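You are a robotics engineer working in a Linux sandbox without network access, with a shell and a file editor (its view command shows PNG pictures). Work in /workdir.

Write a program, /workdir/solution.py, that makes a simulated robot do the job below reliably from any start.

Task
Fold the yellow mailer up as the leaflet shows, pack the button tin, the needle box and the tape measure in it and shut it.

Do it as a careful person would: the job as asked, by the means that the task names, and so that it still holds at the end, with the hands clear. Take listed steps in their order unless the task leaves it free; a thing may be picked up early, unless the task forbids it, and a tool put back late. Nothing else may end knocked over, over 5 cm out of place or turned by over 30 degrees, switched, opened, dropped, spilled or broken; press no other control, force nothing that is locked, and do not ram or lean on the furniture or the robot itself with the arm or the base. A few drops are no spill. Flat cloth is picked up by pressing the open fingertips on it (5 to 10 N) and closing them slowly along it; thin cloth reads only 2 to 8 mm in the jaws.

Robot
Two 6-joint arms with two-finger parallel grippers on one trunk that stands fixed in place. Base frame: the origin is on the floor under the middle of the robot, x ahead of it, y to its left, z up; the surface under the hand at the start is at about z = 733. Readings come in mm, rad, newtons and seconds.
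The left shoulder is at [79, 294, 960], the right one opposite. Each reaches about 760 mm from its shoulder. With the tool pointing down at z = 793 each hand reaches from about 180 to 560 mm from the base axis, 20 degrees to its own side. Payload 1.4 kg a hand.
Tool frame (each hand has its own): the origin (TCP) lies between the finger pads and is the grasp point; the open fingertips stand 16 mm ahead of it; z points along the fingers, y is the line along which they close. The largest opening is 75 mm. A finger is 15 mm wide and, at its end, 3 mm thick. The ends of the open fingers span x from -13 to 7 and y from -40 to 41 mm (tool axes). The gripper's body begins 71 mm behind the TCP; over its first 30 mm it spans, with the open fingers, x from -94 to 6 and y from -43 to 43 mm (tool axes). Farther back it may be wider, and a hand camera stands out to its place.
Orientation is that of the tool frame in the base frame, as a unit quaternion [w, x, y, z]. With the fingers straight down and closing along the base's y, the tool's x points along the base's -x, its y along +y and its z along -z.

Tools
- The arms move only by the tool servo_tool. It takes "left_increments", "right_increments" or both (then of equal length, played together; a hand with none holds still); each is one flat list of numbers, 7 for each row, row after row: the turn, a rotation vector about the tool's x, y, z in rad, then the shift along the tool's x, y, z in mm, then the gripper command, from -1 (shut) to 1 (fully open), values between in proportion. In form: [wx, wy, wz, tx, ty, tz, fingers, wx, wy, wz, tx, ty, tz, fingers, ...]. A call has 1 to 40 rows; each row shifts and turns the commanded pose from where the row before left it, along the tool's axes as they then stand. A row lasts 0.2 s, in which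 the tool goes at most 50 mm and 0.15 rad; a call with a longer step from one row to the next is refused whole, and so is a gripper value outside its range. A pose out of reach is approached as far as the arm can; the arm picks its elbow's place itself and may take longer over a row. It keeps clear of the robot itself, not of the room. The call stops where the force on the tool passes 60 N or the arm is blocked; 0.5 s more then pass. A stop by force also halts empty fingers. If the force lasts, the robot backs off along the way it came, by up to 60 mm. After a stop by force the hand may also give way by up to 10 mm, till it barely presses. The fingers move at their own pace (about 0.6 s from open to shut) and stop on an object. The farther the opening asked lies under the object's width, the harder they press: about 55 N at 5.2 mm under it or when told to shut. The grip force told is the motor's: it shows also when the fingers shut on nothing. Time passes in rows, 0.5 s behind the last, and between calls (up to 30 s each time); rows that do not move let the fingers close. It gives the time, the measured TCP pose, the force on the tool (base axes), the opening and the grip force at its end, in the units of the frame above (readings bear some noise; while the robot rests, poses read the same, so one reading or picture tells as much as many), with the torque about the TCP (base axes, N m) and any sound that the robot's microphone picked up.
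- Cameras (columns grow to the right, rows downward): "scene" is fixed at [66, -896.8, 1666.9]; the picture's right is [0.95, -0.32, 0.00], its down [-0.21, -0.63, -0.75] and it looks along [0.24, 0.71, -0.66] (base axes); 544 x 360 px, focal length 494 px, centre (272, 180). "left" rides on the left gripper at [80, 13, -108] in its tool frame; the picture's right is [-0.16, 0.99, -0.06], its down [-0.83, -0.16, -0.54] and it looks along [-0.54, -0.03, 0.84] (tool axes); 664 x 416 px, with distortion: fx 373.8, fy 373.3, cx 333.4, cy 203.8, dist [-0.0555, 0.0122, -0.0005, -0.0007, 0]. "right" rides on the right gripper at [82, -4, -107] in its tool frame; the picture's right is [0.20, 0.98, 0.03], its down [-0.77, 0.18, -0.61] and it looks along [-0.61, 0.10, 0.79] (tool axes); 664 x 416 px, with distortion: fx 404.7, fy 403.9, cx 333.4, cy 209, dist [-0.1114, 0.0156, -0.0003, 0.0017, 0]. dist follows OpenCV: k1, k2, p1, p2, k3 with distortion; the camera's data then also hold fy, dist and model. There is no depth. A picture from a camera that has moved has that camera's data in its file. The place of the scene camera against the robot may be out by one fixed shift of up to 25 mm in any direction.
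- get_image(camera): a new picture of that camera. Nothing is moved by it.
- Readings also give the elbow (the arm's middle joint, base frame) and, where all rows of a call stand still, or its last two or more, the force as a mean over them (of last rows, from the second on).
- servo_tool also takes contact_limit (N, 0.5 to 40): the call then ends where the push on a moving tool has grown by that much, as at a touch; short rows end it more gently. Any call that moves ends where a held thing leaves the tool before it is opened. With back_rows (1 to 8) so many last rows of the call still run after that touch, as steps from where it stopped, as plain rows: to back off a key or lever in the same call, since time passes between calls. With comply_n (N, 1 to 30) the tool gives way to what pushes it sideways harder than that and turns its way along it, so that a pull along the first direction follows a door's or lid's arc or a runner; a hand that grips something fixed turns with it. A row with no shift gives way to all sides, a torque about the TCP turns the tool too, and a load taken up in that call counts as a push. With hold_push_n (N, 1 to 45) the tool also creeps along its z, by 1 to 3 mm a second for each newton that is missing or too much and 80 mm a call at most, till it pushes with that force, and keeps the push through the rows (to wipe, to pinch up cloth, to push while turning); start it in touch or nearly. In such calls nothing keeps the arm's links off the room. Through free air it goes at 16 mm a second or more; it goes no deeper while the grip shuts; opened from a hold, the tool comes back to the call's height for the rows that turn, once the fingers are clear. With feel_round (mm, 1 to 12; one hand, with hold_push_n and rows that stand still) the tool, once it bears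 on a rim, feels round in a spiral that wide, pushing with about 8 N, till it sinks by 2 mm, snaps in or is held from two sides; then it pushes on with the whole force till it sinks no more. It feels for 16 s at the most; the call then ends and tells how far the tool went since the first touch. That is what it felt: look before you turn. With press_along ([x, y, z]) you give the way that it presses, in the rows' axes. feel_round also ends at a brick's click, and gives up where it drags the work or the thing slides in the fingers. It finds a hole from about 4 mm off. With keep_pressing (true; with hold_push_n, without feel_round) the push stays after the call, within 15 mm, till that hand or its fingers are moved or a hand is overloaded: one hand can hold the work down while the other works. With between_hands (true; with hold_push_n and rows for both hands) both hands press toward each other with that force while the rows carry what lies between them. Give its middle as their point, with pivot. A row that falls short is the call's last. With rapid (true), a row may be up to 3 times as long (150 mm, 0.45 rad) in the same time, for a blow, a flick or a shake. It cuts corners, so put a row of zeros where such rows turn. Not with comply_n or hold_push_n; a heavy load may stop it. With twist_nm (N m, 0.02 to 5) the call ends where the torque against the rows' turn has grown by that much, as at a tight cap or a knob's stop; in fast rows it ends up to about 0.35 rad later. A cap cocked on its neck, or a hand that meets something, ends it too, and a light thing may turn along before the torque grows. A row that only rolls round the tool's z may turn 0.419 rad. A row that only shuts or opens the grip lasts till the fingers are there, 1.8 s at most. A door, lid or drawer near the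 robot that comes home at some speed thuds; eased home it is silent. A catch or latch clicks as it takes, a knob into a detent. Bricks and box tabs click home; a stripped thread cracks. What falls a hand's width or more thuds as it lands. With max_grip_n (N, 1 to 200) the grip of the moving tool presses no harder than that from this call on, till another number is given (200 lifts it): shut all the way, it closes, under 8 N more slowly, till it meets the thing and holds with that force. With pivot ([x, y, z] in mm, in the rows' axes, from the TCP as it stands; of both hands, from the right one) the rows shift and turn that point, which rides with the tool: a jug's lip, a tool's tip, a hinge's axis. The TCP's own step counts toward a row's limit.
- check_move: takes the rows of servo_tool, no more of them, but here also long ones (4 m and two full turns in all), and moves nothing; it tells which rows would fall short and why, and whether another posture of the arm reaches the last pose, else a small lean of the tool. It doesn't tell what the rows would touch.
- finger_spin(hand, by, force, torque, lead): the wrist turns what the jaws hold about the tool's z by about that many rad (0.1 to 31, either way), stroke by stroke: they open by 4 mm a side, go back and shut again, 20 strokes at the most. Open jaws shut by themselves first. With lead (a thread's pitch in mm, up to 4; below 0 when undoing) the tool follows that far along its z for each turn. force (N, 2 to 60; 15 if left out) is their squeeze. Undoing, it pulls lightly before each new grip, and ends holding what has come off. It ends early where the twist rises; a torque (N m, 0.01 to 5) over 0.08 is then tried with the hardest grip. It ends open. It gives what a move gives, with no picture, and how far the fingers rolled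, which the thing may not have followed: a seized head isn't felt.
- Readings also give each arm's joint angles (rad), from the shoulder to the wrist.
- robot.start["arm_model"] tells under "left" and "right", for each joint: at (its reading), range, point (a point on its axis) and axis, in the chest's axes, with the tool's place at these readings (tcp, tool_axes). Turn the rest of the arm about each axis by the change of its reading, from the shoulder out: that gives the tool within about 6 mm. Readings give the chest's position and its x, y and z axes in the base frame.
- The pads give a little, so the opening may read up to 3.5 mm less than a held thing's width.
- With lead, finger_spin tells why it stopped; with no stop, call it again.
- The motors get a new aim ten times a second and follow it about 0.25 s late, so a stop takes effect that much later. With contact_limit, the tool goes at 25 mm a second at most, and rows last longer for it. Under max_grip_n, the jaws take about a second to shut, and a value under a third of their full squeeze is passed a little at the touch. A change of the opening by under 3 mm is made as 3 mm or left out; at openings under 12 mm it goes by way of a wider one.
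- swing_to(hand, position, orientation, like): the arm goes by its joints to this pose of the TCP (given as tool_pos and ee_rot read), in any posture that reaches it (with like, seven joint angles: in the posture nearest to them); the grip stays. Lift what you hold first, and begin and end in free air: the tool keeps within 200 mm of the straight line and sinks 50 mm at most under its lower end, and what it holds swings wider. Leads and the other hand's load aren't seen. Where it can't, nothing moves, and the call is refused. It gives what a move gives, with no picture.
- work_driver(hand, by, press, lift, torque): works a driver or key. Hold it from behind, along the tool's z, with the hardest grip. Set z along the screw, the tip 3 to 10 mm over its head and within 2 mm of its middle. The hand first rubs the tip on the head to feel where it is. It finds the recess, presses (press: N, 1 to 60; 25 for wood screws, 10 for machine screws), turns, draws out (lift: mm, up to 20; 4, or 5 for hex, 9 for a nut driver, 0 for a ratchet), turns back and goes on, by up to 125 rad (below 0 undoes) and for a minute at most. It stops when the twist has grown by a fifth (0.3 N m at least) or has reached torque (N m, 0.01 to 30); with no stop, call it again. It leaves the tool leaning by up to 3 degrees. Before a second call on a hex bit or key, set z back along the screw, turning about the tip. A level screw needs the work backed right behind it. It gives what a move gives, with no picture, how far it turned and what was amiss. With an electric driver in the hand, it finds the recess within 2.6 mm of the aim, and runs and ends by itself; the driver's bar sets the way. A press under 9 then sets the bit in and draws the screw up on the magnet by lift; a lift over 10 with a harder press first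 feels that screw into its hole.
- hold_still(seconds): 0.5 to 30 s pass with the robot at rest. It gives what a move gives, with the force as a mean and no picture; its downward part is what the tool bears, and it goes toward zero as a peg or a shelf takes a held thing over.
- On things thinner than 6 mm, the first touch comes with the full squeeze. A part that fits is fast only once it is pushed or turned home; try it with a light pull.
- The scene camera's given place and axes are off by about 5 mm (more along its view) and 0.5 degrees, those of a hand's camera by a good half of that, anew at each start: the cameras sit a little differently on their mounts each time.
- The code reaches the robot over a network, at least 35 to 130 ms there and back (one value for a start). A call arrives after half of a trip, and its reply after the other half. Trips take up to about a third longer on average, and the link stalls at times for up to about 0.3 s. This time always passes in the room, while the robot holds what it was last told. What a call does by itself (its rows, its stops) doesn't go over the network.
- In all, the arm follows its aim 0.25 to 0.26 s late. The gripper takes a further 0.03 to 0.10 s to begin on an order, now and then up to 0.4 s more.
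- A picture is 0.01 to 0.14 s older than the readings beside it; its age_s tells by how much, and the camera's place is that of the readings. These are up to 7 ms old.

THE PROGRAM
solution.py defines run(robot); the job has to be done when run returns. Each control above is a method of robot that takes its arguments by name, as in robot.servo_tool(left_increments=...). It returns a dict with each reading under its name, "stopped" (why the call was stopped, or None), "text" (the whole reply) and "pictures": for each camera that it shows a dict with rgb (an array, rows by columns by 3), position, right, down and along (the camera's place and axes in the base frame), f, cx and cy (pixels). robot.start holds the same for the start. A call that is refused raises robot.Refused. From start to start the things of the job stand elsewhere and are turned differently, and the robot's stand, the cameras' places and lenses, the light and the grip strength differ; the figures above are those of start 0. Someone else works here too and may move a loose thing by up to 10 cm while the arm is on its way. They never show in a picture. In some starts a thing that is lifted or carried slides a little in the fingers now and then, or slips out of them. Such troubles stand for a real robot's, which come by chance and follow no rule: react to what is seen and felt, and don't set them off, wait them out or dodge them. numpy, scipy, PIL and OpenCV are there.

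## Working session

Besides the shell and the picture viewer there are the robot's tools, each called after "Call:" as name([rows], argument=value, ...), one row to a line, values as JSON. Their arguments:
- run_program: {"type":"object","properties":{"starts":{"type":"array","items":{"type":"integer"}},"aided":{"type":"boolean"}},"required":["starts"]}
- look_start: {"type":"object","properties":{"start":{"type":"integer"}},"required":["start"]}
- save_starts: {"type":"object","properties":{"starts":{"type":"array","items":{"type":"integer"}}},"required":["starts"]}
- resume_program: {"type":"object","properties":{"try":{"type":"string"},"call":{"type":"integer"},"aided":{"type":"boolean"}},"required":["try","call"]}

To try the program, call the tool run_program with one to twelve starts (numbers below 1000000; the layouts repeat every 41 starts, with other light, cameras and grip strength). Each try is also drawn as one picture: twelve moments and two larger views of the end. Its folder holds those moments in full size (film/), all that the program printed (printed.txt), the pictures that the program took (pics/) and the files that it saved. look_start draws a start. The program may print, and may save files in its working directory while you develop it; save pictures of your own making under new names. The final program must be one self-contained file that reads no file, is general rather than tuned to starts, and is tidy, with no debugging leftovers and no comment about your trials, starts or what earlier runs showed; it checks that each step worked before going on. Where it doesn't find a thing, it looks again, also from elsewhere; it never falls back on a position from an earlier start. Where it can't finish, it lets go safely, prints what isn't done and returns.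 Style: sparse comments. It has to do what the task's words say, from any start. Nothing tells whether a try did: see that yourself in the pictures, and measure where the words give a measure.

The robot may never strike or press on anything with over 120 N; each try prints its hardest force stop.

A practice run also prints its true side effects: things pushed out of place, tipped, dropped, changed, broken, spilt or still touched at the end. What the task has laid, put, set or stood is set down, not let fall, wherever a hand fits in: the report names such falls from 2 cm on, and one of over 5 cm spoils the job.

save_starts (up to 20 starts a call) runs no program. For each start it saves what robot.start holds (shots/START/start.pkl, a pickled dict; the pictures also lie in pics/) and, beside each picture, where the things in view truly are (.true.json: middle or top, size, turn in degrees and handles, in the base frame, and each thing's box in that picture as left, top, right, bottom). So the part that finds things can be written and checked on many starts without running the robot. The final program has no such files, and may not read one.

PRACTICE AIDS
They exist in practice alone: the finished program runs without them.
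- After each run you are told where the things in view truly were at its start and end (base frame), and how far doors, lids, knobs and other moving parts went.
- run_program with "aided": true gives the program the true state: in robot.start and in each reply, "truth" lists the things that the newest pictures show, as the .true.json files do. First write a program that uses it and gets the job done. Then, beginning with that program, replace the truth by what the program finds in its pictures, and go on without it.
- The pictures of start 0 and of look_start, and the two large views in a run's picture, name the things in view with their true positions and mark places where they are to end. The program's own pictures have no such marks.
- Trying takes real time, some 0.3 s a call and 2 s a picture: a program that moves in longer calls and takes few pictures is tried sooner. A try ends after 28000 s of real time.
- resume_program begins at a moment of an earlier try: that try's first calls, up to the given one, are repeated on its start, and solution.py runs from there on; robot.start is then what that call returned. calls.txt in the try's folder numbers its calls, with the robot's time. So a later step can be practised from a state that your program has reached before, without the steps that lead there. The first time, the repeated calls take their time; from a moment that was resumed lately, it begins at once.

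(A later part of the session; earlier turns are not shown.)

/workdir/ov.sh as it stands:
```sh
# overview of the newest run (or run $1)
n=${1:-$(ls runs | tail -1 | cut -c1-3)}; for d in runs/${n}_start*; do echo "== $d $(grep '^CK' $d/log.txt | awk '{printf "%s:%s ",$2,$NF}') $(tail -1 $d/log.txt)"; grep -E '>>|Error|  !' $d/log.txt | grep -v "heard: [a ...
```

```bash
cd /workdir && cat src/rig.py src/job.py src/box.py
```

```text
TIP = vec(0, 0, 16)


class Trouble(Exception):
    pass


class Pose:
    """Where a hand's fingertips (midway between them) are, its axes, its opening and the force it exerts."""

    def __init__(self, p, R, gap=0.0, push=(0, 0, 0)):
        self.p, self.R, self.gap, self.push = np.array(p, float), R, float(gap), np.array(push, float)

    def moved(self, d=(0, 0, 0), gap=None, push=(0, 0, 0)):
        return Pose(self.p + d, self.R, self.gap if gap is None else gap, push)

    def toward(self, other, t):
        return Pose(self.p + t * (other.p - self.p), self.R @ turn(t * turn_of(self.R.T @ other.R)),
                    self.gap + t * (other.gap - self.gap), self.push + t * (other.push - self.push))


def stance(camera, toward=0.0, tilt=0.0):
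    """Tool axes: upright with the camera at this bearing, then tilted to point toward a bearing."""
    return rz(toward) @ ry(-tilt) @ rz(camera + 180 - toward) @ DOWN


class Rig:
    """Moves both hands through true poses."""

    def __init__(self, robot):
        self.robot, self.last = robot, robot.start
        self.arm = {h: Arm(h) for h in HANDS}
        self.sent, self.aim, self.q, self.lead = {h: self.read(h) for h in HANDS}, {}, {}, {}
        self.clicks, self.carried, self.adrift, self.chest = 0, {}, set(), 166
        for h in HANDS:
            self.adopt(h, self.last[h + '_opening'])

    def read(self, h):
        return np.array(self.last[h + '_tool_pos']), from_quat(self.last[h + '_ee_rot'])

    def angles(self, h):
        """The joint angles, with the flex under load that the motors don't see."""
        q = solve_arm(h, *self.read(h))[0]
        return q - FLEX * (solve_arm(h, *self.sent[h])[0] - self.lead[h] - q)

    def at(self, h):
        p, R = self.arm[h].true(self.angles(h))
        return Pose(p + R @ TIP, R, self.last[h + '_opening'])

    def holds(self):
        return all(self.last[h + '_opening'] > 0.75 * width for h, width in self.carried.items())

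    def adopt(self, h, gap):
        self.lead[h] = np.zeros(6)
        self.q[h], self.aim[h] = self.angles(h), self.at(h).moved(gap=gap)

    def rebase(self, h):
        p, R = self.arm[h].true(self.q[h])
        self.aim[h] = Pose(p + R @ TIP, R, self.aim[h].gap)

    def joints(self, h, pose):
        return self.arm[h].joints(pose.p - pose.R @ TIP, pose.R)

    def reaches(self, h, *poses):
        """Whether the arm takes these poses with room to spare, clear of the robot's chest."""
        for pose in poses:
            q, room = self.joints(h, pose)
            if room < 0.1:
                return False
            solids = self.arm[h].solids(q, pose.gap)
            corners = np.concatenate([*solids[:2], solids[2] + (16, 0, 0), solids[3], *solids[-2:]])
            if ((corners[:, 0] < self.chest) & (corners[:, 2] < 915)).any():
                return False
        return True

    def command(self, h, pose):
        q, room = self.joints(h, pose)
        if room < 0.005:
            raise Trouble('the %s hand cannot reach %s' % (h, pose.p.round()))
        # The command leads each joint by its friction.
        lead = self.lead[h]
        self.lead[h] = np.clip(lead + 3 * (q - self.q[h]), np.minimum(lead, -DRAG), np.maximum(lead, DRAG))
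        self.lead[h] += (np.clip(self.lead[h], -DRAG, DRAG) - self.lead[h]) * np.minimum(1, 10 * abs(q - self.q[h]))
        P, A, p, R = chain(h, q)
        wind = np.cross(A, p + R @ TIP - P) @ pose.push / STIFFNESS
        self.aim[h], self.q[h] = pose, q
        return Pose(*chain(h, q + self.lead[h] + wind)[2:], pose.gap)

    def row(self, h, pose):
        p0, R0 = self.sent[h]
        self.sent[h] = pose.p, pose.R
        return [*turn_of(R0.T @ pose.R), *(R0.T @ (pose.p - p0)), np.clip(pose.gap / 37.5 - 1, -1, 1)]

    def paced(self, orders):
        """The same orders, with steps put in where they lie more than a row apart."""
        steps = {h: [Pose(*self.sent[h])] for h in orders}
        for poses in zip(*orders.values()):
            legs = {h: (steps[h][-1], pose) for h, pose in zip(orders, poses)}
            n = int(max(max(np.linalg.norm(b.p - a.p) / 48, np.linalg.norm(turn_of(a.R.T @ b.R)) / 0.145)
                        for a, b in legs.values())) + 1
            for h, (a, b) in legs.items():
                steps[h] += [a.toward(b, (k + 1) / n).moved(gap=b.gap) for k in range(n)]
        return {h: poses[1:] for h, poses in steps.items()}

    def send(self, orders, options):
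        """Plays the first of these orders; gives those that are left."""
        orders, sent, done = self.paced(orders), dict(self.sent), 40
        rows = {h + '_increments': [float(x) for pose in poses[:done] for x in self.row(h, pose)]
                for h, poses in orders.items()}
        try:
            self.hear(self.robot.servo_tool(**rows, **options))
        except self.robot.Refused as why:
            self.sent = sent
            raise Trouble(str(why))
        stopped = self.last['stopped']
        if stopped or 'short' in self.last['text']:
            self.sent, self.adrift = {h: self.read(h) for h in HANDS}, set(HANDS)
            self.chest += 10 * ("robot's body" in self.last['text'])
            if not self.holds() or 'left the tool' not in str(stopped):
                raise Trouble('a move was cut short: %s' % stopped)
            # A stop also takes the push off the hand that holds the work.
            done = int(stopped.split('row')[1].split()[0])
            count = max(map(len, orders.values()))
            orders = {h: orders.get(h, [Pose(*sent[h], self.aim[h].gap)] * count) for h in HANDS}
            orders = {h: poses + poses[-1:] for h, poses in orders.items()}
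        return {h: poses[done:] for h, poses in orders.items()}

    def play(self, paths, **options):
        gaps = {h: self.aim[h].gap for h in HANDS}
        try:
            orders = {h: [self.command(h, pose) for pose in path] for h, path in paths.items()}
            while all(orders.values()):
                orders = self.send(orders, options)
        except Trouble:
            for h in HANDS:
                self.adopt(h, gaps[h] and self.last[h + '_opening'])
            raise

    def resync(self, h):
        """After a stop the command is known only roughly. It lies midway between the rests reached from two sides."""
        self.adrift.discard(h)
        q, rests = solve_arm(h, *self.sent[h])[0], []
        for swing in (0.025, -0.025):
            self.send({h: [Pose(*chain(h, q + k * swing)[2:], self.aim[h].gap) for k in (1, 1, 0.5, 0, 0)]}, {})
            rests.append(solve_arm(h, *self.read(h))[0])
        self.sent[h], self.lead[h] = chain(h, np.mean(rests, axis=0))[2:], DRAG.copy()

    def hear(self, reply):
        self.last = reply
        self.clicks += reply['text'].count('click')

    def wait(self, seconds):
        self.hear(self.robot.hold_still(seconds=seconds))

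    def go(self, ways, speed=120.0, rest=0, **options):
        """Takes each named hand through its poses, in step with the other."""
        ways = {h: [w] if isinstance(w, Pose) else list(w) for h, w in ways.items()}
        paths = {h: [self.aim[h]] for h in ways}
        for i in range(max(map(len, ways.values()))):
            legs = {h: (paths[h][-1], w[min(i, len(w) - 1)]) for h, w in ways.items()}
            n = max(max(np.linalg.norm(b.p - a.p) / (0.2 * speed), np.linalg.norm(turn_of(a.R.T @ b.R)) / 0.125,
                        abs(b.gap - a.gap) / 25, np.linalg.norm(b.push - a.push) / 4, 1) for a, b in legs.values())
            n = int(np.ceil(n - 1e-6))
            for h, (a, b) in legs.items():
                paths[h] += [a.toward(b, (k + 1) / n) for k in range(n)]
        self.play({h: p[1:] + p[-1:] * rest for h, p in paths.items()}, **options)

    def detour(self, h, goal):
        """Poses on the way along which the joints turn evenly to a goal."""
        end = self.joints(h, goal)[0]
        tools = map(self.arm[h].true, np.linspace(self.q[h], end, 2 + int(5 * abs(end - self.q[h]).max()))[1:-1])
        return [Pose(p + R @ TIP, R, goal.gap) for p, R in tools] + [goal]

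    def settle(self, *hands, within=0.8):
        """Trims the commands of hands in free air till they stand where they should."""
        for _ in range(4):
            off = [h for h in hands if np.linalg.norm(self.at(h).p - self.aim[h].p) > within]
            if not off:
                return
            for h in off:
                self.lead[h] = np.clip(self.lead[h] + self.q[h] - self.angles(h), -3 * DRAG, 3 * DRAG)
            self.play({h: [self.aim[h]] for h in off})

    def give(self, h, pose):
        """The matrix that tells how far (mm) the fingertips yield to a force."""
        P, A, p, R = chain(h, self.joints(h, pose)[0])
        levers = np.cross(A, p + R @ TIP - P)
        return levers.T / STIFFNESS @ levers

    def bear(self, h, steps, force=0.0, most=12.0, speed=70.0):
        """Follows (pose, way) steps against a resistance, pushing along each way as hard as it takes."""
        for i, (pose, way) in enumerate(steps + steps[-1:] * 4):
            self.go({h: pose.moved(push=pose.push + force * way)}, speed)
            lag = (pose.p - self.at(h).p) @ way
            if i >= len(steps) - 1 and (abs(lag) < 1.2 or force >= most):
                break
            force = np.clip(force + lag / (way @ self.give(h, pose) @ way), 0, most)
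        return force

    def follow(self, ways, most=11.0):
        """Keeps the fingertips to these poses, whichever way a light load pushes them."""
        push, count = {h: self.aim[h].push for h in ways}, max(map(len, ways.values()))
        for i in range(count + 4):
            self.go({h: way[min(i, len(way) - 1)].moved(push=push[h]) for h, way in ways.items()}, 40)
            lags = {h: self.aim[h].p - self.at(h).p for h in ways}
            if i >= count - 1 and max(map(np.linalg.norm, lags.values())) < 2:
                break
            for h, lag in lags.items():
                push[h] = push[h] + np.linalg.solve(self.give(h, self.aim[h]) + 0.5 * np.eye(3), lag)
                push[h] *= most / max(most, np.linalg.norm(push[h]))


class Job(Lid):
    def steps(self):
        return [('finding everything', self.survey), ('squaring the blank up', self.square_up),
                ('measuring the blank', self.study),
                *((HAND[s] + ' back ear', self.crease_back_ear, s) for s in HAND), ('back wall', self.raise_back, -1),
                ('creasing the front wall', self.start_front, -1), ('front wall', self.raise_front, 1),
                *((HAND[s] + ' front ear', self.sweep_front_ear, s) for s in HAND),
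                *((HAND[s] + ' side wall', self.fold_side, s) for s in HAND),
                *(('packing the ' + name, self.pack, name) for name in LAYOUT),
                *((HAND[s] + ' lid wing', self.fold_wing, s) for s in HAND),
                ('tuck flap', self.crease_tuck, 1), ('shutting the lid', self.shut, 1)]

    def release(self):
        """Takes the load off both hands, then opens and withdraws each as far as it will go."""
        def relax(s):
            self.go({s: self.at(s).moved(gap=self.aim(s).gap)}, rest=1)

        def back_off(s):
            self.let_go(s, self.at(s).gap + 16 if self.aim(s).gap == 0 and self.at(s).gap > 0.8 else 0)

        for action in (relax, back_off, self.park, self.park):
            for s in HAND:
                with suppress(Exception):
                    action(s)

    def perform(self, step, *args):
        for _ in range(3):
            try:
                step(*args)
                return True
            except Exception as why:
                print('trouble:', why)
                self.release()
        return False


def run(robot):
    job = Job(robot)
    steps = job.steps()
    for i, (_, *step) in enumerate(steps):
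        if not job.perform(*step):
            return print('not done:', ', '.join(name for name, *_ in steps[i:]))
    print('the mailer is folded, packed and shut')


def pattern():
    """The mailer's panels: parent, direction away from the crease, the crease's distance, outline."""
    def whole(*half):
        return [*half, *[(-x, y) for x, y in half[::-1]]]

    panels = {
        'base': (None, (0, 0), 0, whole((98.3, -59), (98.3, 59))),
        'front': ('base', (0, -1), 59, whole((4, -103.8), (8.5, -107.5), (10.5, -113.5), (95, -113.5), (95, -59))),
        'back': ('base', (0, 1), 59, whole((95, 59), (95, 114))),
        'lid': ('back', (0, 1), 114, whole((87, 114), (87, 228.7))),
        'tuck': ('lid', (0, 1), 228.7, whole((82, 228.7), (82, 257), (79.3, 267), (72, 274.3), (62, 277)))}
    ear = [(95, 62.3), (145.7, 62.3), (149, 66), (149, 95.7), (123.7, 109.7), (95, 111.7)]
    side = {
        'outer': ('base', 98.3, [(98.3, -60), (153.3, -60), (153.3, 60), (98.3, 60)]),
        'top': ('outer', 153.3, [(153.3, -56), (160.1, -56), (160.1, 56), (153.3, 56)]),
        'inner': ('top', 160.1, [(160.1, -55.7), (211.7, -53), (211.7, 53), (160.1, 55.7)]),
        'back ear': ('back', 95, ear),
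        'front ear': ('front', 95, [(x, -y) for x, y in ear[::-1]]),
        'wing': ('lid', 87, [(87, 116.7), (95, 118), (105, 124.3), (116.7, 138.3), (132, 165), (132, 205.7),
                             (87, 221.4)])}
    for hand, s in (('right', 1), ('left', -1)):
        for name, (parent, crease, outline) in side.items():
            panels[hand + ' ' + name] = (parent if parent in panels else hand + ' ' + parent, (s, 0), crease,
                                         [(s * x, y) for x, y in outline[::s]])
    return {k: (parent, vec(*u, 0), crease, np.c_[outline, np.zeros(len(outline))])
            for k, (parent, u, crease, outline) in panels.items()}


PANELS = pattern()
CREASES = [k for k in PANELS if k != 'base']
UP = vec(0, 0, 1)


def fold(angles):
    """For each panel the axes and shift that take its flat points into the mailer's frame."""
    out = {'base': (np.eye(3), vec(0, 0, 1.5))}
    for k in CREASES:
        parent, u, crease, _ = PANELS[k]
        R, t = out[parent]
        H = turn(np.radians(angles.get(k, 0.0)) * vec(u[1], -u[0], 0))
        out[k] = R @ H, t + crease * R @ (u - H @ u)
    return out
```

```bash
cd /workdir && sh ov.sh 107 150 12; cat src/dev2.py | head -135
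```

```text
== runs/107_start0 0:50 1:109 2:159 3:181 4:204 5:251 6:292 7:320 8:352 9:374 10:455 11:515 12:554 13:590 14:627 15:656 16:685 17:724 18:801  real 1830s
  ! 412 ['stopped in row 4 (right hand): the held thing left the tool; the commanded pose is now the measured one']
  ! 418 ['stopped in row 3 (right hand): the held thing left the tool; the commanded pose is now the measured one']
  ! 490 ['stopped in row 3 (left hand): the held thing left the tool; the commanded pose is now the measured one']
== runs/107_start1 0:50 1:95 2:145 3:167 4:190 5:237 6:278 7:305 8:338 9:360 10:441 11:521  real 1449s
  ! 398 ['stopped in row 2 (right hand): the held thing left the tool; the commanded pose is now the measured one']
  ! 408 ['stopped in row 4 (right hand): the held thing left the tool; the commanded pose is now the measured one']
  ! 479 ['stopped in row 2 (left hand): the held thing left the tool; the commanded pose is now the measured one']
  ! 491 ['stopped in row 3 (left hand): the held thing left the tool; the commanded pose is now the measured one']
  >> trouble: the button tin cannot be picked up
  >> trouble: the button tin cannot be picked up
  >> trouble: the button tin cannot be picked up
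== runs/107_start2 0:50 1:161 2:211 3:233 4:256 5:303 6:344 7:371 8:403 9:425  real 4266s
  ! 503 ['stopped in row 2 (right hand): the held thing left the tool; the commanded pose is now the measured one']
  ! 544 ['stopped in row 2 (right hand): the held thing left the tool; the commanded pose is now the measured one']
  ! 587 ['stopped in row 2 (right hand): the held thing left the tool; the commanded pose is now the measured one']
  ! 625 ['stopped in row 2 (right hand): the held thing left the tool; the commanded pose is now the measured one']
  ! 630 ['stopped in row 2 (right hand): the held thing left the tool; the commanded pose is now the measured one']
  ! 639 ['stopped in row 3 (right hand): the held thing left the tool; the commanded pose is now the measured one']
  ! 708 ['stopped in row 2 (right hand): the held thing left the tool; the commanded pose is now the measured one']
  >> trouble: the right side wall does not lock
  ! 1040 ['stopped in row 2 (right hand): the held thing left the tool; the commanded pose is now the measured one']
  >> trouble: the right side wall does not lock
  ! 1281 ['stopped in row 4 (right hand): the held thing left the tool; the commanded pose is now the measured one']
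  ! 1282 ['stopped in row 3 (right hand): the held thing left the tool; the commanded pose is now the measured one']
== runs/107_start3 0:50 1:142 2:192 3:214 4:237 5:284 6:325 7:353 8:385 9:407  real 4184s
  ! 434 ['stopped in row 2 (right hand): the held thing left the tool; the commanded pose is now the measured one']
  ! 446 ['stopped in row 4 (right hand): the held thing left the tool; the commanded pose is now the measured one']
  ! 479 ['stopped in row 2 (right hand): the held thing left the tool; the commanded pose is now the measured one']
  ! 481 ['stopped in row 2 (right hand): the held thing left the tool; the commanded pose is now the measured one']
  ! 489 ['stopped in row 4 (right hand): the held thing left the tool; the commanded pose is now the measured one']
  ! 522 ['stopped in row 2 (right hand): the held thing left the tool; the commanded pose is now the measured one']
  ! 526 ['stopped in row 1 (right hand): the held thing left the tool; the commanded pose is now the measured one']
  ! 543 ['stopped in row 3 (right hand): the held thing left the tool; the commanded pose is now the measured one']
  ! 544 ['stopped in row 2 (right hand): the held thing left the tool; the commanded pose is now the measured one']
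  ! 565 ['stopped in row 2 (right hand): the held thing left the tool; the commanded pose is now the measured one']
  ! 567 ['stopped in row 2 (right hand): the held thing left the tool; the commanded pose is now the measured one']
  ! 569 ['stopped in row 2 (right hand): the held thing left the tool; the commanded pose is now the measured one']
== runs/107_start39 0:50 1:118 2:168 3:190 4:213 5:260 6:301 7:328 8:361 9:383  real 4617s
  ! 454 ['stopped in row 1 (right hand): the held thing left the tool; the commanded pose is now the measured one']
  ! 528 ['stopped in row 2 (right hand): the held thing left the tool; the commanded pose is now the measured one']
  ! 531 ['stopped in row 2 (right hand): the held thing left the tool; the commanded pose is now the measured one']
  ! 572 ['stopped in row 2 (right hand): the held thing left the tool; the commanded pose is now the measured one']
  ! 574 ['stopped in row 2 (right hand): the held thing left the tool; the commanded pose is now the measured one']
  ! 613 ['stopped in row 2 (right hand): the held thing left the tool; the commanded pose is now the measured one']
  ! 615 ['stopped in row 2 (right hand): the held thing left the tool; the commanded pose is now the measured one']
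  ! 617 ['stopped in row 2 (right hand): the held thing left the tool; the commanded pose is now the measured one']
  ! 661 ['stopped in row 1 (right hand): the held thing left the tool; the commanded pose is now the measured one']
  ! 665 ['stopped in row 2 (right hand): the held thing left the tool; the commanded pose is now the measured one']
  ! 701 ['stopped in row 1 (right hand): the held thing left the tool; the commanded pose is now the measured one']
  ! 707 ['stopped in row 3 (right hand): the held thing left the tool; the commanded pose is now the measured one']
== runs/107_start4 0:50 1:152 2:202 3:224 4:247 5:294 6:335 7:363 8:395 9:427  real 3313s
  ! 511 ['stopped in row 2 (right hand): the held thing left the tool; the commanded pose is now the measured one']
  ! 513 ['stopped in row 2 (right hand): the held thing left the tool; the commanded pose is now the measured one']
  ! 553 ['stopped in row 2 (right hand): the held thing left the tool; the commanded pose is now the measured one']
  ! 555 ['stopped in row 2 (right hand): the held thing left the tool; the commanded pose is now the measured one']
  ! 594 ['stopped in row 2 (right hand): the held thing left the tool; the commanded pose is now the measured one']
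  ! 605 ['stopped in row 2 (right hand): the held thing left the tool; the commanded pose is now the measured one']
  ! 614 ['stopped in row 4 (right hand): the held thing left the tool; the commanded pose is now the measured one']
  ! 637 ['stopped in row 2 (right hand): the held thing left the tool; the commanded pose is now the measured one']
  ! 654 ['stopped in row 1 (right hand): the held thing left the tool; the commanded pose is now the measured one']
  ! 681 ['stopped in row 2 (right hand): the held thing left the tool; the commanded pose is now the measured one']
  ! 721 ['stopped in row 2 (right hand): the held thing left the tool; the commanded pose is now the measured one']
  ! 731 ['stopped in row 3 (right hand): the held thing left the tool; the commanded pose is now the measured one']
== runs/107_start8 0:50 1:116 2:166 3:188 4:211 5:258 6:299 7:326 8:358 9:380  real 4344s
  ! 534 ['stopped in row 4 (right hand): the held thing left the tool; the commanded pose is now the measured one']
  ! 590 ['stopped in row 2 (right hand): the held thing left the tool; the commanded pose is now the measured one']
  >> trouble: the right side wall does not lock
  ! 789 ['stopped in row 4 (right hand): the held thing left the tool; the commanded pose is now the measured one']
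  ! 810 ['stopped in row 2 (right hand): the held thing left the tool; the commanded pose is now the measured one']
  ! 831 ['stopped in row 3 (right hand): the held thing left the tool; the commanded pose is now the measured one']
  ! 857 ['stopped in row 4 (right hand): the held thing left the tool; the commanded pose is now the measured one']
  ! 869 ['stopped in row 3 (right hand): the held thing left the tool; the commanded pose is now the measured one']
  ! 870 ['stopped in row 4 (right hand): the held thing left the tool; the commanded pose is now the measured one']
  ! 871 ['stopped in row 3 (right hand): the held thing left the tool; the commanded pose is now the measured one']
  ! 874 ['stopped in row 4 (right hand): the held thing left the tool; the commanded pose is now the measured one']
  ! 899 ['stopped in row 2 (right hand): the held thing left the tool; the commanded pose is now the measured one']
== runs/107_start9 0:50 1:134 2:184 3:206 4:229 5:276 6:316 7:344 8:376 9:398 10:491 11:556 12:593 13:629 14:661 15:690 16:719 17:758 18:835  real 1887s
  ! 436 ['stopped in row 3 (right hand): the held thing left the tool; the commanded pose is now the measured one']
  ! 438 ['stopped in row 1 (right hand): the held thing left the tool; the commanded pose is now the measured one']
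  ! 529 ['stopped in row 2 (left hand): the held thing left the tool; the commanded pose is now the measured one']
  ! 531 ['stopped in row 2 (left hand): the held thing left the tool; the commanded pose is now the measured one']


import pickle,os,sys,io,traceback,time
np.set_printoptions(precision=1,suppress=True,linewidth=200)
NAME={k:'yellow mailer '+{'front':'front wall','back':'back wall','tuck':'tuck flap'}.get(k,k.replace('outer','outer wall').replace('inner','inner wall').replace('top','wall top').replace('wing','lid wing')) for k in CREASES}
SHORT=lambda k:''.join({'left':'L','right':'R','front':'f','back':'b','ear':'E','outer':'o','inner':'i','top':'t','wing':'W'}.get(w,w) for w in k.split())
I=lambda v:'('+','.join('%d'%round(x) for x in v)+')'
JOB=[]
LOG=open('log.txt','w',1)
def log(*a): print(*a,file=LOG)
class Spy:
    def __init__(s,robot): s.r=robot;s.n=0;s.left=LIMIT;s.start=robot.start;s.Refused=robot.Refused;s.T={};s.told={};s.off=None;s.t=0
    def __getattr__(s,k):
        def f(**kw):
            s.left-=1;assert s.left!=0,'LIMIT'
            s.n+=1;r=getattr(s.r,k)(**kw);s.t=r.get('t',s.t)
            if k=='get_image': s.T.update({t['name']:dict(t,n=s.n) for t in r.get('truth') or []})
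            else:
                notes=[l for l in r['text'].split('\n') if l and 'stops so far' not in l and not l.startswith(('left_','right_','left joints','right joints','chest','t:','truth'))]
                if notes: log('  !',s.n,str(notes)[:250])
            return r
        return f
def dump(o,f):
    class P(pickle.Pickler):
        def persistent_id(s,x): return 'robot' if isinstance(x,Spy) else x.__name__ if isinstance(x,type) and globals().get(x.__name__) is x else None
    with open(f,'wb') as h: P(h).dump(o)
def undump(f,spy):
    class U(pickle.Unpickler):
        def persistent_load(s,x): return spy if x=='robot' else globals()[x]
    return U(open(f,'rb')).load()
def tell(j,tag,est=()):
    spy=j.rig.robot;T=spy.T;m=T.get('yellow mailer');o=[]
    for k in CREASES:
        a=T.get(NAME[k],{}).get('now')
        if k in est: o.append('%s=%s~%.0f'%(SHORT(k),'' if a is None or T[NAME[k]].get('n',0)<spy.n-2 else '%.0f'%a,j.box[k]));spy.told[k]=a or 0
        elif a is not None and abs(a-spy.told.get(k,0))>1.9: o.append('%s=%.0f'%(SHORT(k),a));spy.told[k]=a
    b=vec(*(j.box[k] for k in PLACE));tag[0]==' ' or o.append('box'+I(b))
    if m:
        e=b-(*m['centre'][:2],m['yaw']);e[2]=wrap(e[2])
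        if tag in('survey','study'): spy.off=e
        o.append('err'+I(e-(0 if spy.off is None else spy.off))+(' tilt%d'%m['tilt'] if m['tilt'] else ''))
    for s,h in HAND.items():
        e=(j.at(s).p-j.aim(s).p)@rz(j.box['yaw'])
        if np.linalg.norm(e)>7 or j.aim(s).push.any(): o.append('%s e%s P%s g%.0f'%(h[0],I(e),I(j.aim(s).push@rz(j.box['yaw'])),j.at(s).gap))
    log('%4d %4ds %s:'%(spy.n,spy.t,tag),*o)
def peek(j,tag,*cams):
    if j.rig.robot.T:
        for c in cams or('scene',): j.rig.robot.get_image(camera=c)
        tell(j,tag)
look0,go0,sighted0,bear0=Bench.look,Bench.go,Setup.sighted,Rig.bear
def look(j,sides,ranges={},earlier=[],**k):
    tag=sys._getframe(1).f_code.co_name;before=dict(j.box);views0=j.views;got=list(earlier)
    j.views=lambda *s:got.extend(views0(*s)) or got[-len(s):]
    try: fit=look0(j,sides,ranges,earlier,**k);tag+=' %d %.2f'%(fit.met,fit.share);return fit
    except Trouble: tag+=' FAILED';raise
    finally:
        del j.views;tell(j,tag,ranges)
        dump(dict(before=before,after=dict(j.box),ranges=ranges,T=j.rig.robot.T,off=j.rig.robot.off,tints=j.sight.tints,views=[dict(n=v.n,hand=v.hand,p=v.p,R=v.R,f=v.f,c=v.c,dist=v.dist,free=np.packbits(v.free>0)) for v in got]),'look%04d.pkl'%j.rig.robot.n)
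def go(j,*a,**k):
    f=sys._getframe(1)
    if '+'+f.f_code.co_name in TRACE:
        ways={s:[w] if isinstance(w,Pose) else list(w) for s,w in a[0].items()}
        for i in range(max(map(len,ways.values()))):
            go0(j,{s:w[min(i,len(w)-1)] for s,w in ways.items()},*a[1:],**k);peek(j,'  %s+%d.%d'%(f.f_code.co_name,f.f_lineno-f.f_code.co_firstlineno,i),*CAMS)
        return
    go0(j,*a,**k)
    if f.f_code.co_name in TRACE: peek(j,'  %s+%d'%(f.f_code.co_name,f.f_lineno-f.f_code.co_firstlineno),*CAMS)
grip0=Bench.grip
def grip(j,*a,**k):
    r=grip0(j,*a,**k)
    if '+'+sys._getframe(1).f_code.co_name in TRACE: peek(j,'  grip %.1f'%r,*CAMS)
    return r
Bench.grip=grip
def sighted(j,thing,*a):
    r=sighted0(j,thing,*a);t=j.rig.robot.T.get(thing.name);log('%4d  '%j.rig.robot.n,thing.name,I(thing.p),'seen',r and I([*r.p,r.yaw]),t and 'true'+I([*(t['centre']+j.rig.robot.off*(1,1,0)),t['yaw'],t['tilt']]))
    v=a[0][0];im=v.rgb[:,:,::-1].copy();U=lambda X:np.round(v.project(np.array(X))[0]).astype('i4');o=(r or thing).outline();P=j.rig.at(v.hand)
    for z in(0,thing.height): cv2.polylines(im,[U(o+z*UP)],True,(0,255,0) if r else (0,0,255))
    for y in(-.5,.5): cv2.polylines(im,[U([P.p+P.R@(x,y*P.gap,z) for x,z in((6,-30),(6,0),(-6,0),(-31,-30))])],False,(0,255,255))
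    cv2.imwrite('s%04d.png'%j.rig.robot.n,im);return r
def bear(g,*a,**k):
    r=bear0(g,*a,**k);log('      bear %.1f'%r);return r
Bench.look,Bench.go,Setup.sighted,Rig.bear=look,go,sighted,bear
view0=Sight.view
def view(t,h):
    v=view0(t,h);v.n=t.rig.robot.n;return v
Sight.view=view
play0=Rig.go
def rgo(g,ways,*a,**k):
    play0(g,ways,*a,**k)
    if '+'+sys._getframe(1).f_code.co_name in TRACE: peek(JOB[0],'    '+sys._getframe(1).f_code.co_name,*CAMS)
    if sys._getframe(1).f_code.co_name in TRACE:
        x=''
        if g.robot.T and sys._getframe(1).f_code.co_name=='follow':
            g.nf=getattr(g,'nf',0)+1
            if g.nf%2: return
            h=list(ways)[0];g.robot.get_image(camera='scene');b=JOB[0].box;A=[g.robot.T[NAME[k]]['now'] for k in('lid','tuck')];p,R=spot('tuck',vec(0,228.7,0),*A);m=g.robot.T['yellow mailer']
            x='L%.0f T%.0f r'%tuple(A)+I((((g.at(h).p-g.at(h).R[:,1]*np.sign(g.at(h).R[0,1])*g.at(h).gap/2-origin(b))@rz(b['yaw'])-p)@R)[1:])+I([*m['centre'][:2],m['yaw'],m['tilt']])
        log('   ',g.robot.n,*['e'+I((g.at(h).p-g.aim[h].p)@rz(-90))+'P'+I(g.aim[h].push@rz(-90)) for h in ways],x)
Rig.go=rgo
print0=print
def print(*a,**k): print0(*a,**k) if 'file' in k else print0('  >>',*a,file=LOG)
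def run(robot):
    spy=Spy(robot);start=os.getcwd().split('start')[-1].split('_')[0];done=0;t0=time.time()
    key=lambda r:np.r_[r['left_tool_pos'],r['right_tool_pos'],r['t']]
    if robot.start['t']>0:
        f=min(('/workdir/ck2/'+k for k in os.listdir('/workdir/ck2') if k.split('_')[0]==start),key=lambda k:abs(np.array(k[:-4].split('_')[1:],float)-key(robot.start)).sum())
        j,done,d=undump(f,spy);spy.__dict__.update(d);j.rig.__dict__.setdefault('adrift',set());j.rig.__dict__.setdefault('chest',166);j.posts=BESIDE_LID if done>15 else OVER_TRAY;log('resumed',f,key(robot.start))
    else: j=Job(spy)
    JOB.append(j)
    try:
        for i,(_,step,*args) in enumerate(j.steps()):
            if i<done: continue
            name=step.__name__;assert j.perform(step,*args)
            spy.T and spy.get_image(camera='scene');j.rig.wait(.5);tell(j,name);log('CK',i,name,*args,'call',spy.n);os.makedirs('/workdir/ck2',exist_ok=True)
            dump((j,i+1,{k:spy.__dict__[k] for k in('n','T','told','off')}),'/workdir/ck2/%s_%s.pkl'%(start,'_'.join('%.1f'%x for x in key(j.rig.last))))
            if i==STOP or done-i-1==STOP: break
    except (Exception,SystemExit) as e: log('LIMIT' if str(e)=='LIMIT' else 'FAILED' if isinstance(e,AssertionError) else traceback.format_exc()[-700:]);peek(j,'end','left','right','scene')
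    log('real %ds'%(time.time()-t0))
sync0=Rig.resync
def resync(g,h):
    a=g.sent[h];sync0(g,h);log('      resync',h,I(g.sent[h][0]-a[0]),I(np.degrees(turn_of(a[1].T@g.sent[h][1]))))
Rig.resync=resync
perform0=Job.perform
def perform(j,step,*a):
    def loud(*a):
        try: step(*a)
        except Trouble: raise
        except Exception as e:
            if str(e)=='LIMIT': raise SystemExit('LIMIT')
            log(traceback.format_exc()[-500:]);raise
    return perform0(j,loud,*a)
Job.perform=perform
```

```bash
cd /workdir && cat src/bench.py
```

```text
HAND = {1: 'right', -1: 'left'}
WORK = 405
OVERVIEW = [((140, -90, 170), (-90, 0, 0), 75), ((260, -40, 300), (-160, 40, 20), 0), ((410, -60, 290), (-180, 130, 20), 0),
            ((420, -190, 290), (-50, 20, 20), 0), ((350, -110, 300), (10, 60, 30), 0), ((230, -20, 300), (0, 100, 10), 75)]
OVER_TRAY = [((170, -88, 150), (-90, 180, 15), 75)]
BESIDE_LID = [((190, -58, 195), (-30, 150, 29), 75), ((190, -58, 122), (-30, 150, 42), 75)]
STUDY = [((120, -50, 120), (0, 100, 38), 75), ((110, -40, 190), (-20, 130, 35), 0), ((120, 40, 200), (-10, 180, 35), 75),
         ((80, 40, 120), (0, 175, 25), 0), ((140, 20, 110), (-45, 0, 0), 75), ((200, 0, 110), (-60, 160, 30), 0),
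         ((70, 60, 100), (-90, 180, 35), 75), ((150, 60, 100), (-90, 180, 10), 0), ((115, -40, 110), (-90, 90, 27), 75),
         ((130, 20, 170), (-110, 75, 30), 0), ((110, -60, 120), (-135, 0, 0), 75), ((130, -20, 130), (-90, 90, 15), 0)]


def wrap(deg):
    return (deg + 180) % 360 - 180


def cs(deg):
    return np.cos(np.radians(deg)), np.sin(np.radians(deg))


def homeward(s, p):
    """The bearing from a place to this side's shoulder."""
    return np.degrees(np.arctan2(-300 * s - p[1], 60 - p[0]))


class Bench:
    """The mailer and the hands about it. A side is 1 for the right hand and -1 for the left. Poses are given for
    the right hand, in the mailer's frame (x to its right, y toward its lid), and mirrored for the left."""

    def __init__(self, robot):
        self.rig = Rig(robot)
        self.sight = Sight(self.rig)
        self.box = dict(x=WORK, y=0, z=730, yaw=-90, **dict.fromkeys(CREASES, 0.0))
        self.table, self.things, self.posts = None, {}, OVER_TRAY

    def way(self, s, *v):
        return rz(self.box['yaw']) @ (vec(s, 1, 1) * v)

    def pose(self, s, p, axes, gap=0, pad=(0, 0, 0), push=(0, 0, 0)):
        """With pad, p is the place of the fingertip that lies on that side."""
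        R = stance(*axes) if isinstance(axes, tuple) else axes
        R = rz(self.box['yaw']) @ (vec(s, 1, 1)[:, None] * R * vec(1, s, 1))
        shift = R[:, 1] * np.sign(R[:, 1] @ self.way(s, *pad)) * gap / 2
        return Pose(origin(self.box) + self.way(s, *p) - shift, R, gap, self.way(s, *push))

    def fixed(self, s, p, axes, gap):
        """A pose about the middle of the work place, wherever the mailer lies."""
        pose, R = self.pose(s, p, axes, gap), rz(-90 - self.box['yaw'])
        return Pose(vec(WORK, 0, self.box['z']) + R @ (pose.p - origin(self.box)), R @ pose.R, gap)

    def swung(self, pose, pivot, R, push=(0, 0, 0)):
        M = rz(self.box['yaw'])
        pivot, R = origin(self.box) + M @ pivot, M @ R @ M.T
        return Pose(pivot + R @ (pose.p - pivot), R @ pose.R, pose.gap, M @ push)

    def aim(self, s):
        return self.rig.aim[HAND[s]]

    def at(self, s):
        return self.rig.at(HAND[s])

    def go(self, ways, speed=120.0, rest=0, **options):
        self.rig.go({HAND[s]: way for s, way in ways.items()}, speed, rest, **options)

    def grip(self, s, gap=0, force=200):
        self.rig.play({HAND[s]: [self.aim(s).moved(gap=gap)] * (8 if force < 50 else 4)}, max_grip_n=force)
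        return self.at(s).gap

    def lift(self, s, z=100):
        aim = self.aim(s)
        if aim.push.any() or aim.p[2] < self.box['z'] + z - 1:
            tops = [aim.moved(rz(homeward(s, aim.p)) @ vec(back, 0, max(0, self.box['z'] + z - aim.p[2])))
                    for back in range(0, 70, 10)]
            self.go({s: [aim.moved(), next((top for top in tops if self.rig.reaches(HAND[s], top)), tops[0])]})

    def let_go(self, s, gap=30):
        self.go({s: self.at(s).moved(gap=self.aim(s).gap)}, rest=2)
        free = self.aim(s).moved(gap=max(gap, self.aim(s).gap))
        self.go({s: [free, free, free.moved(-50 * free.R[:, 2])]}, max_grip_n=200)

    def park(self, *sides, post=0):
        for s in sides:
            self.lift(s)
        shift = np.clip(origin(self.box) - (WORK, 0, 0), (-70, -30, 0), (50, 30, 0))
        self.go({s: self.rig.detour(HAND[s], self.fixed(s, *self.posts[post]).moved(shift)) for s in sides}, 180)
        for s in sides:
            if HAND[s] in self.rig.adrift:
                self.rig.resync(HAND[s])

    def withdraw(self, s):
        self.lift(s)
        self.go({s: self.rig.detour(HAND[s], self.fixed(s, (370, -90, 150), (-90, 0, 0), 75))}, 180)

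    def views(self, *sides):
        self.rig.wait(0.5)
        return [self.sight.view(HAND[s]) for s in sides]

    def tour(self, stops):
        views = []
        for s in HAND:
            self.lift(s)
        for stop in stops:
            self.go({s: self.rig.detour(HAND[s], self.fixed(s, *stop)) for s in HAND}, 200)
            views += self.views(*HAND)
        return views

    def match(self, views, state, ranges, slack):
        loose = {k: 1.0 if state[k] == 0 else 3.0 for k in CREASES}
        place = dict(x=slack, y=slack, yaw=slack / 2)
        state = search(views, state, ranges)
        rough = refine(views, state, {**place, **dict.fromkeys(ranges, 6.0)}, radii=(14, 10, 7, 5)).state
        return refine(views, search(views, rough, ranges), {**place, **loose, **dict.fromkeys(ranges, 6.0)},
                      radii=(7, 5, 3, 2.5))

    def look(self, sides, ranges={}, earlier=[]):
        """Updates the mailer's place, and the named creases within their ranges, from these hands' cameras."""
        views = earlier + self.views(*sides)
        fit = self.match(views, self.box, ranges, 4.0)
        if fit.share < 0.7:
            def moved(d):
                return {**fit.state, **{k: self.box[k] + x for k, x in zip(PLACE, d * (1, 1, 0.6))}}
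            shift = climb(lambda d: likeness(views, moved(d), 0), np.zeros(3), (16, 6, 2))
            fit = max(fit, self.match(views, moved(shift), ranges, 6.0), key=lambda f: f.met * f.share)
        if fit.share < 0.45 or fit.met < 25:
            raise Trouble('the mailer is not as expected')
        self.box.update({k: fit.state[k] for k in (*PLACE, *ranges)})
        return fit

    def find_mailer(self, ranges={}):
        def look_round():
            views = []
            for post in range(1, len(self.posts)):
                self.park(*HAND, post=post)
                views += self.views(*HAND)
            self.park(*HAND)
            return self.look(HAND, ranges, views)

        try:
            return look_round()
        except Trouble:
            views = self.tour(OVERVIEW)
            self.box.update(find_blank(views, self.box)[1])
            self.box.update({k: v for k, v in self.match(views, self.box, ranges, 10).state.items() if k in PLACE})
            return look_round()

    def spares_mailer(self, pose):
        x, y, z = ((carry(frames(self.box), OWNER, EDGE) - pose.p) @ pose.R).T
        hand = (x < 10) & (x > np.maximum(z - 10, -100)) & (abs(y) < pose.gap / 2 + 6 - z / 3) & (abs(z + 100) < 100)
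        return not (hand | (abs(np.c_[x - 55, y, z + 137]) < (55, 22, 22)).all(1)).any()
```

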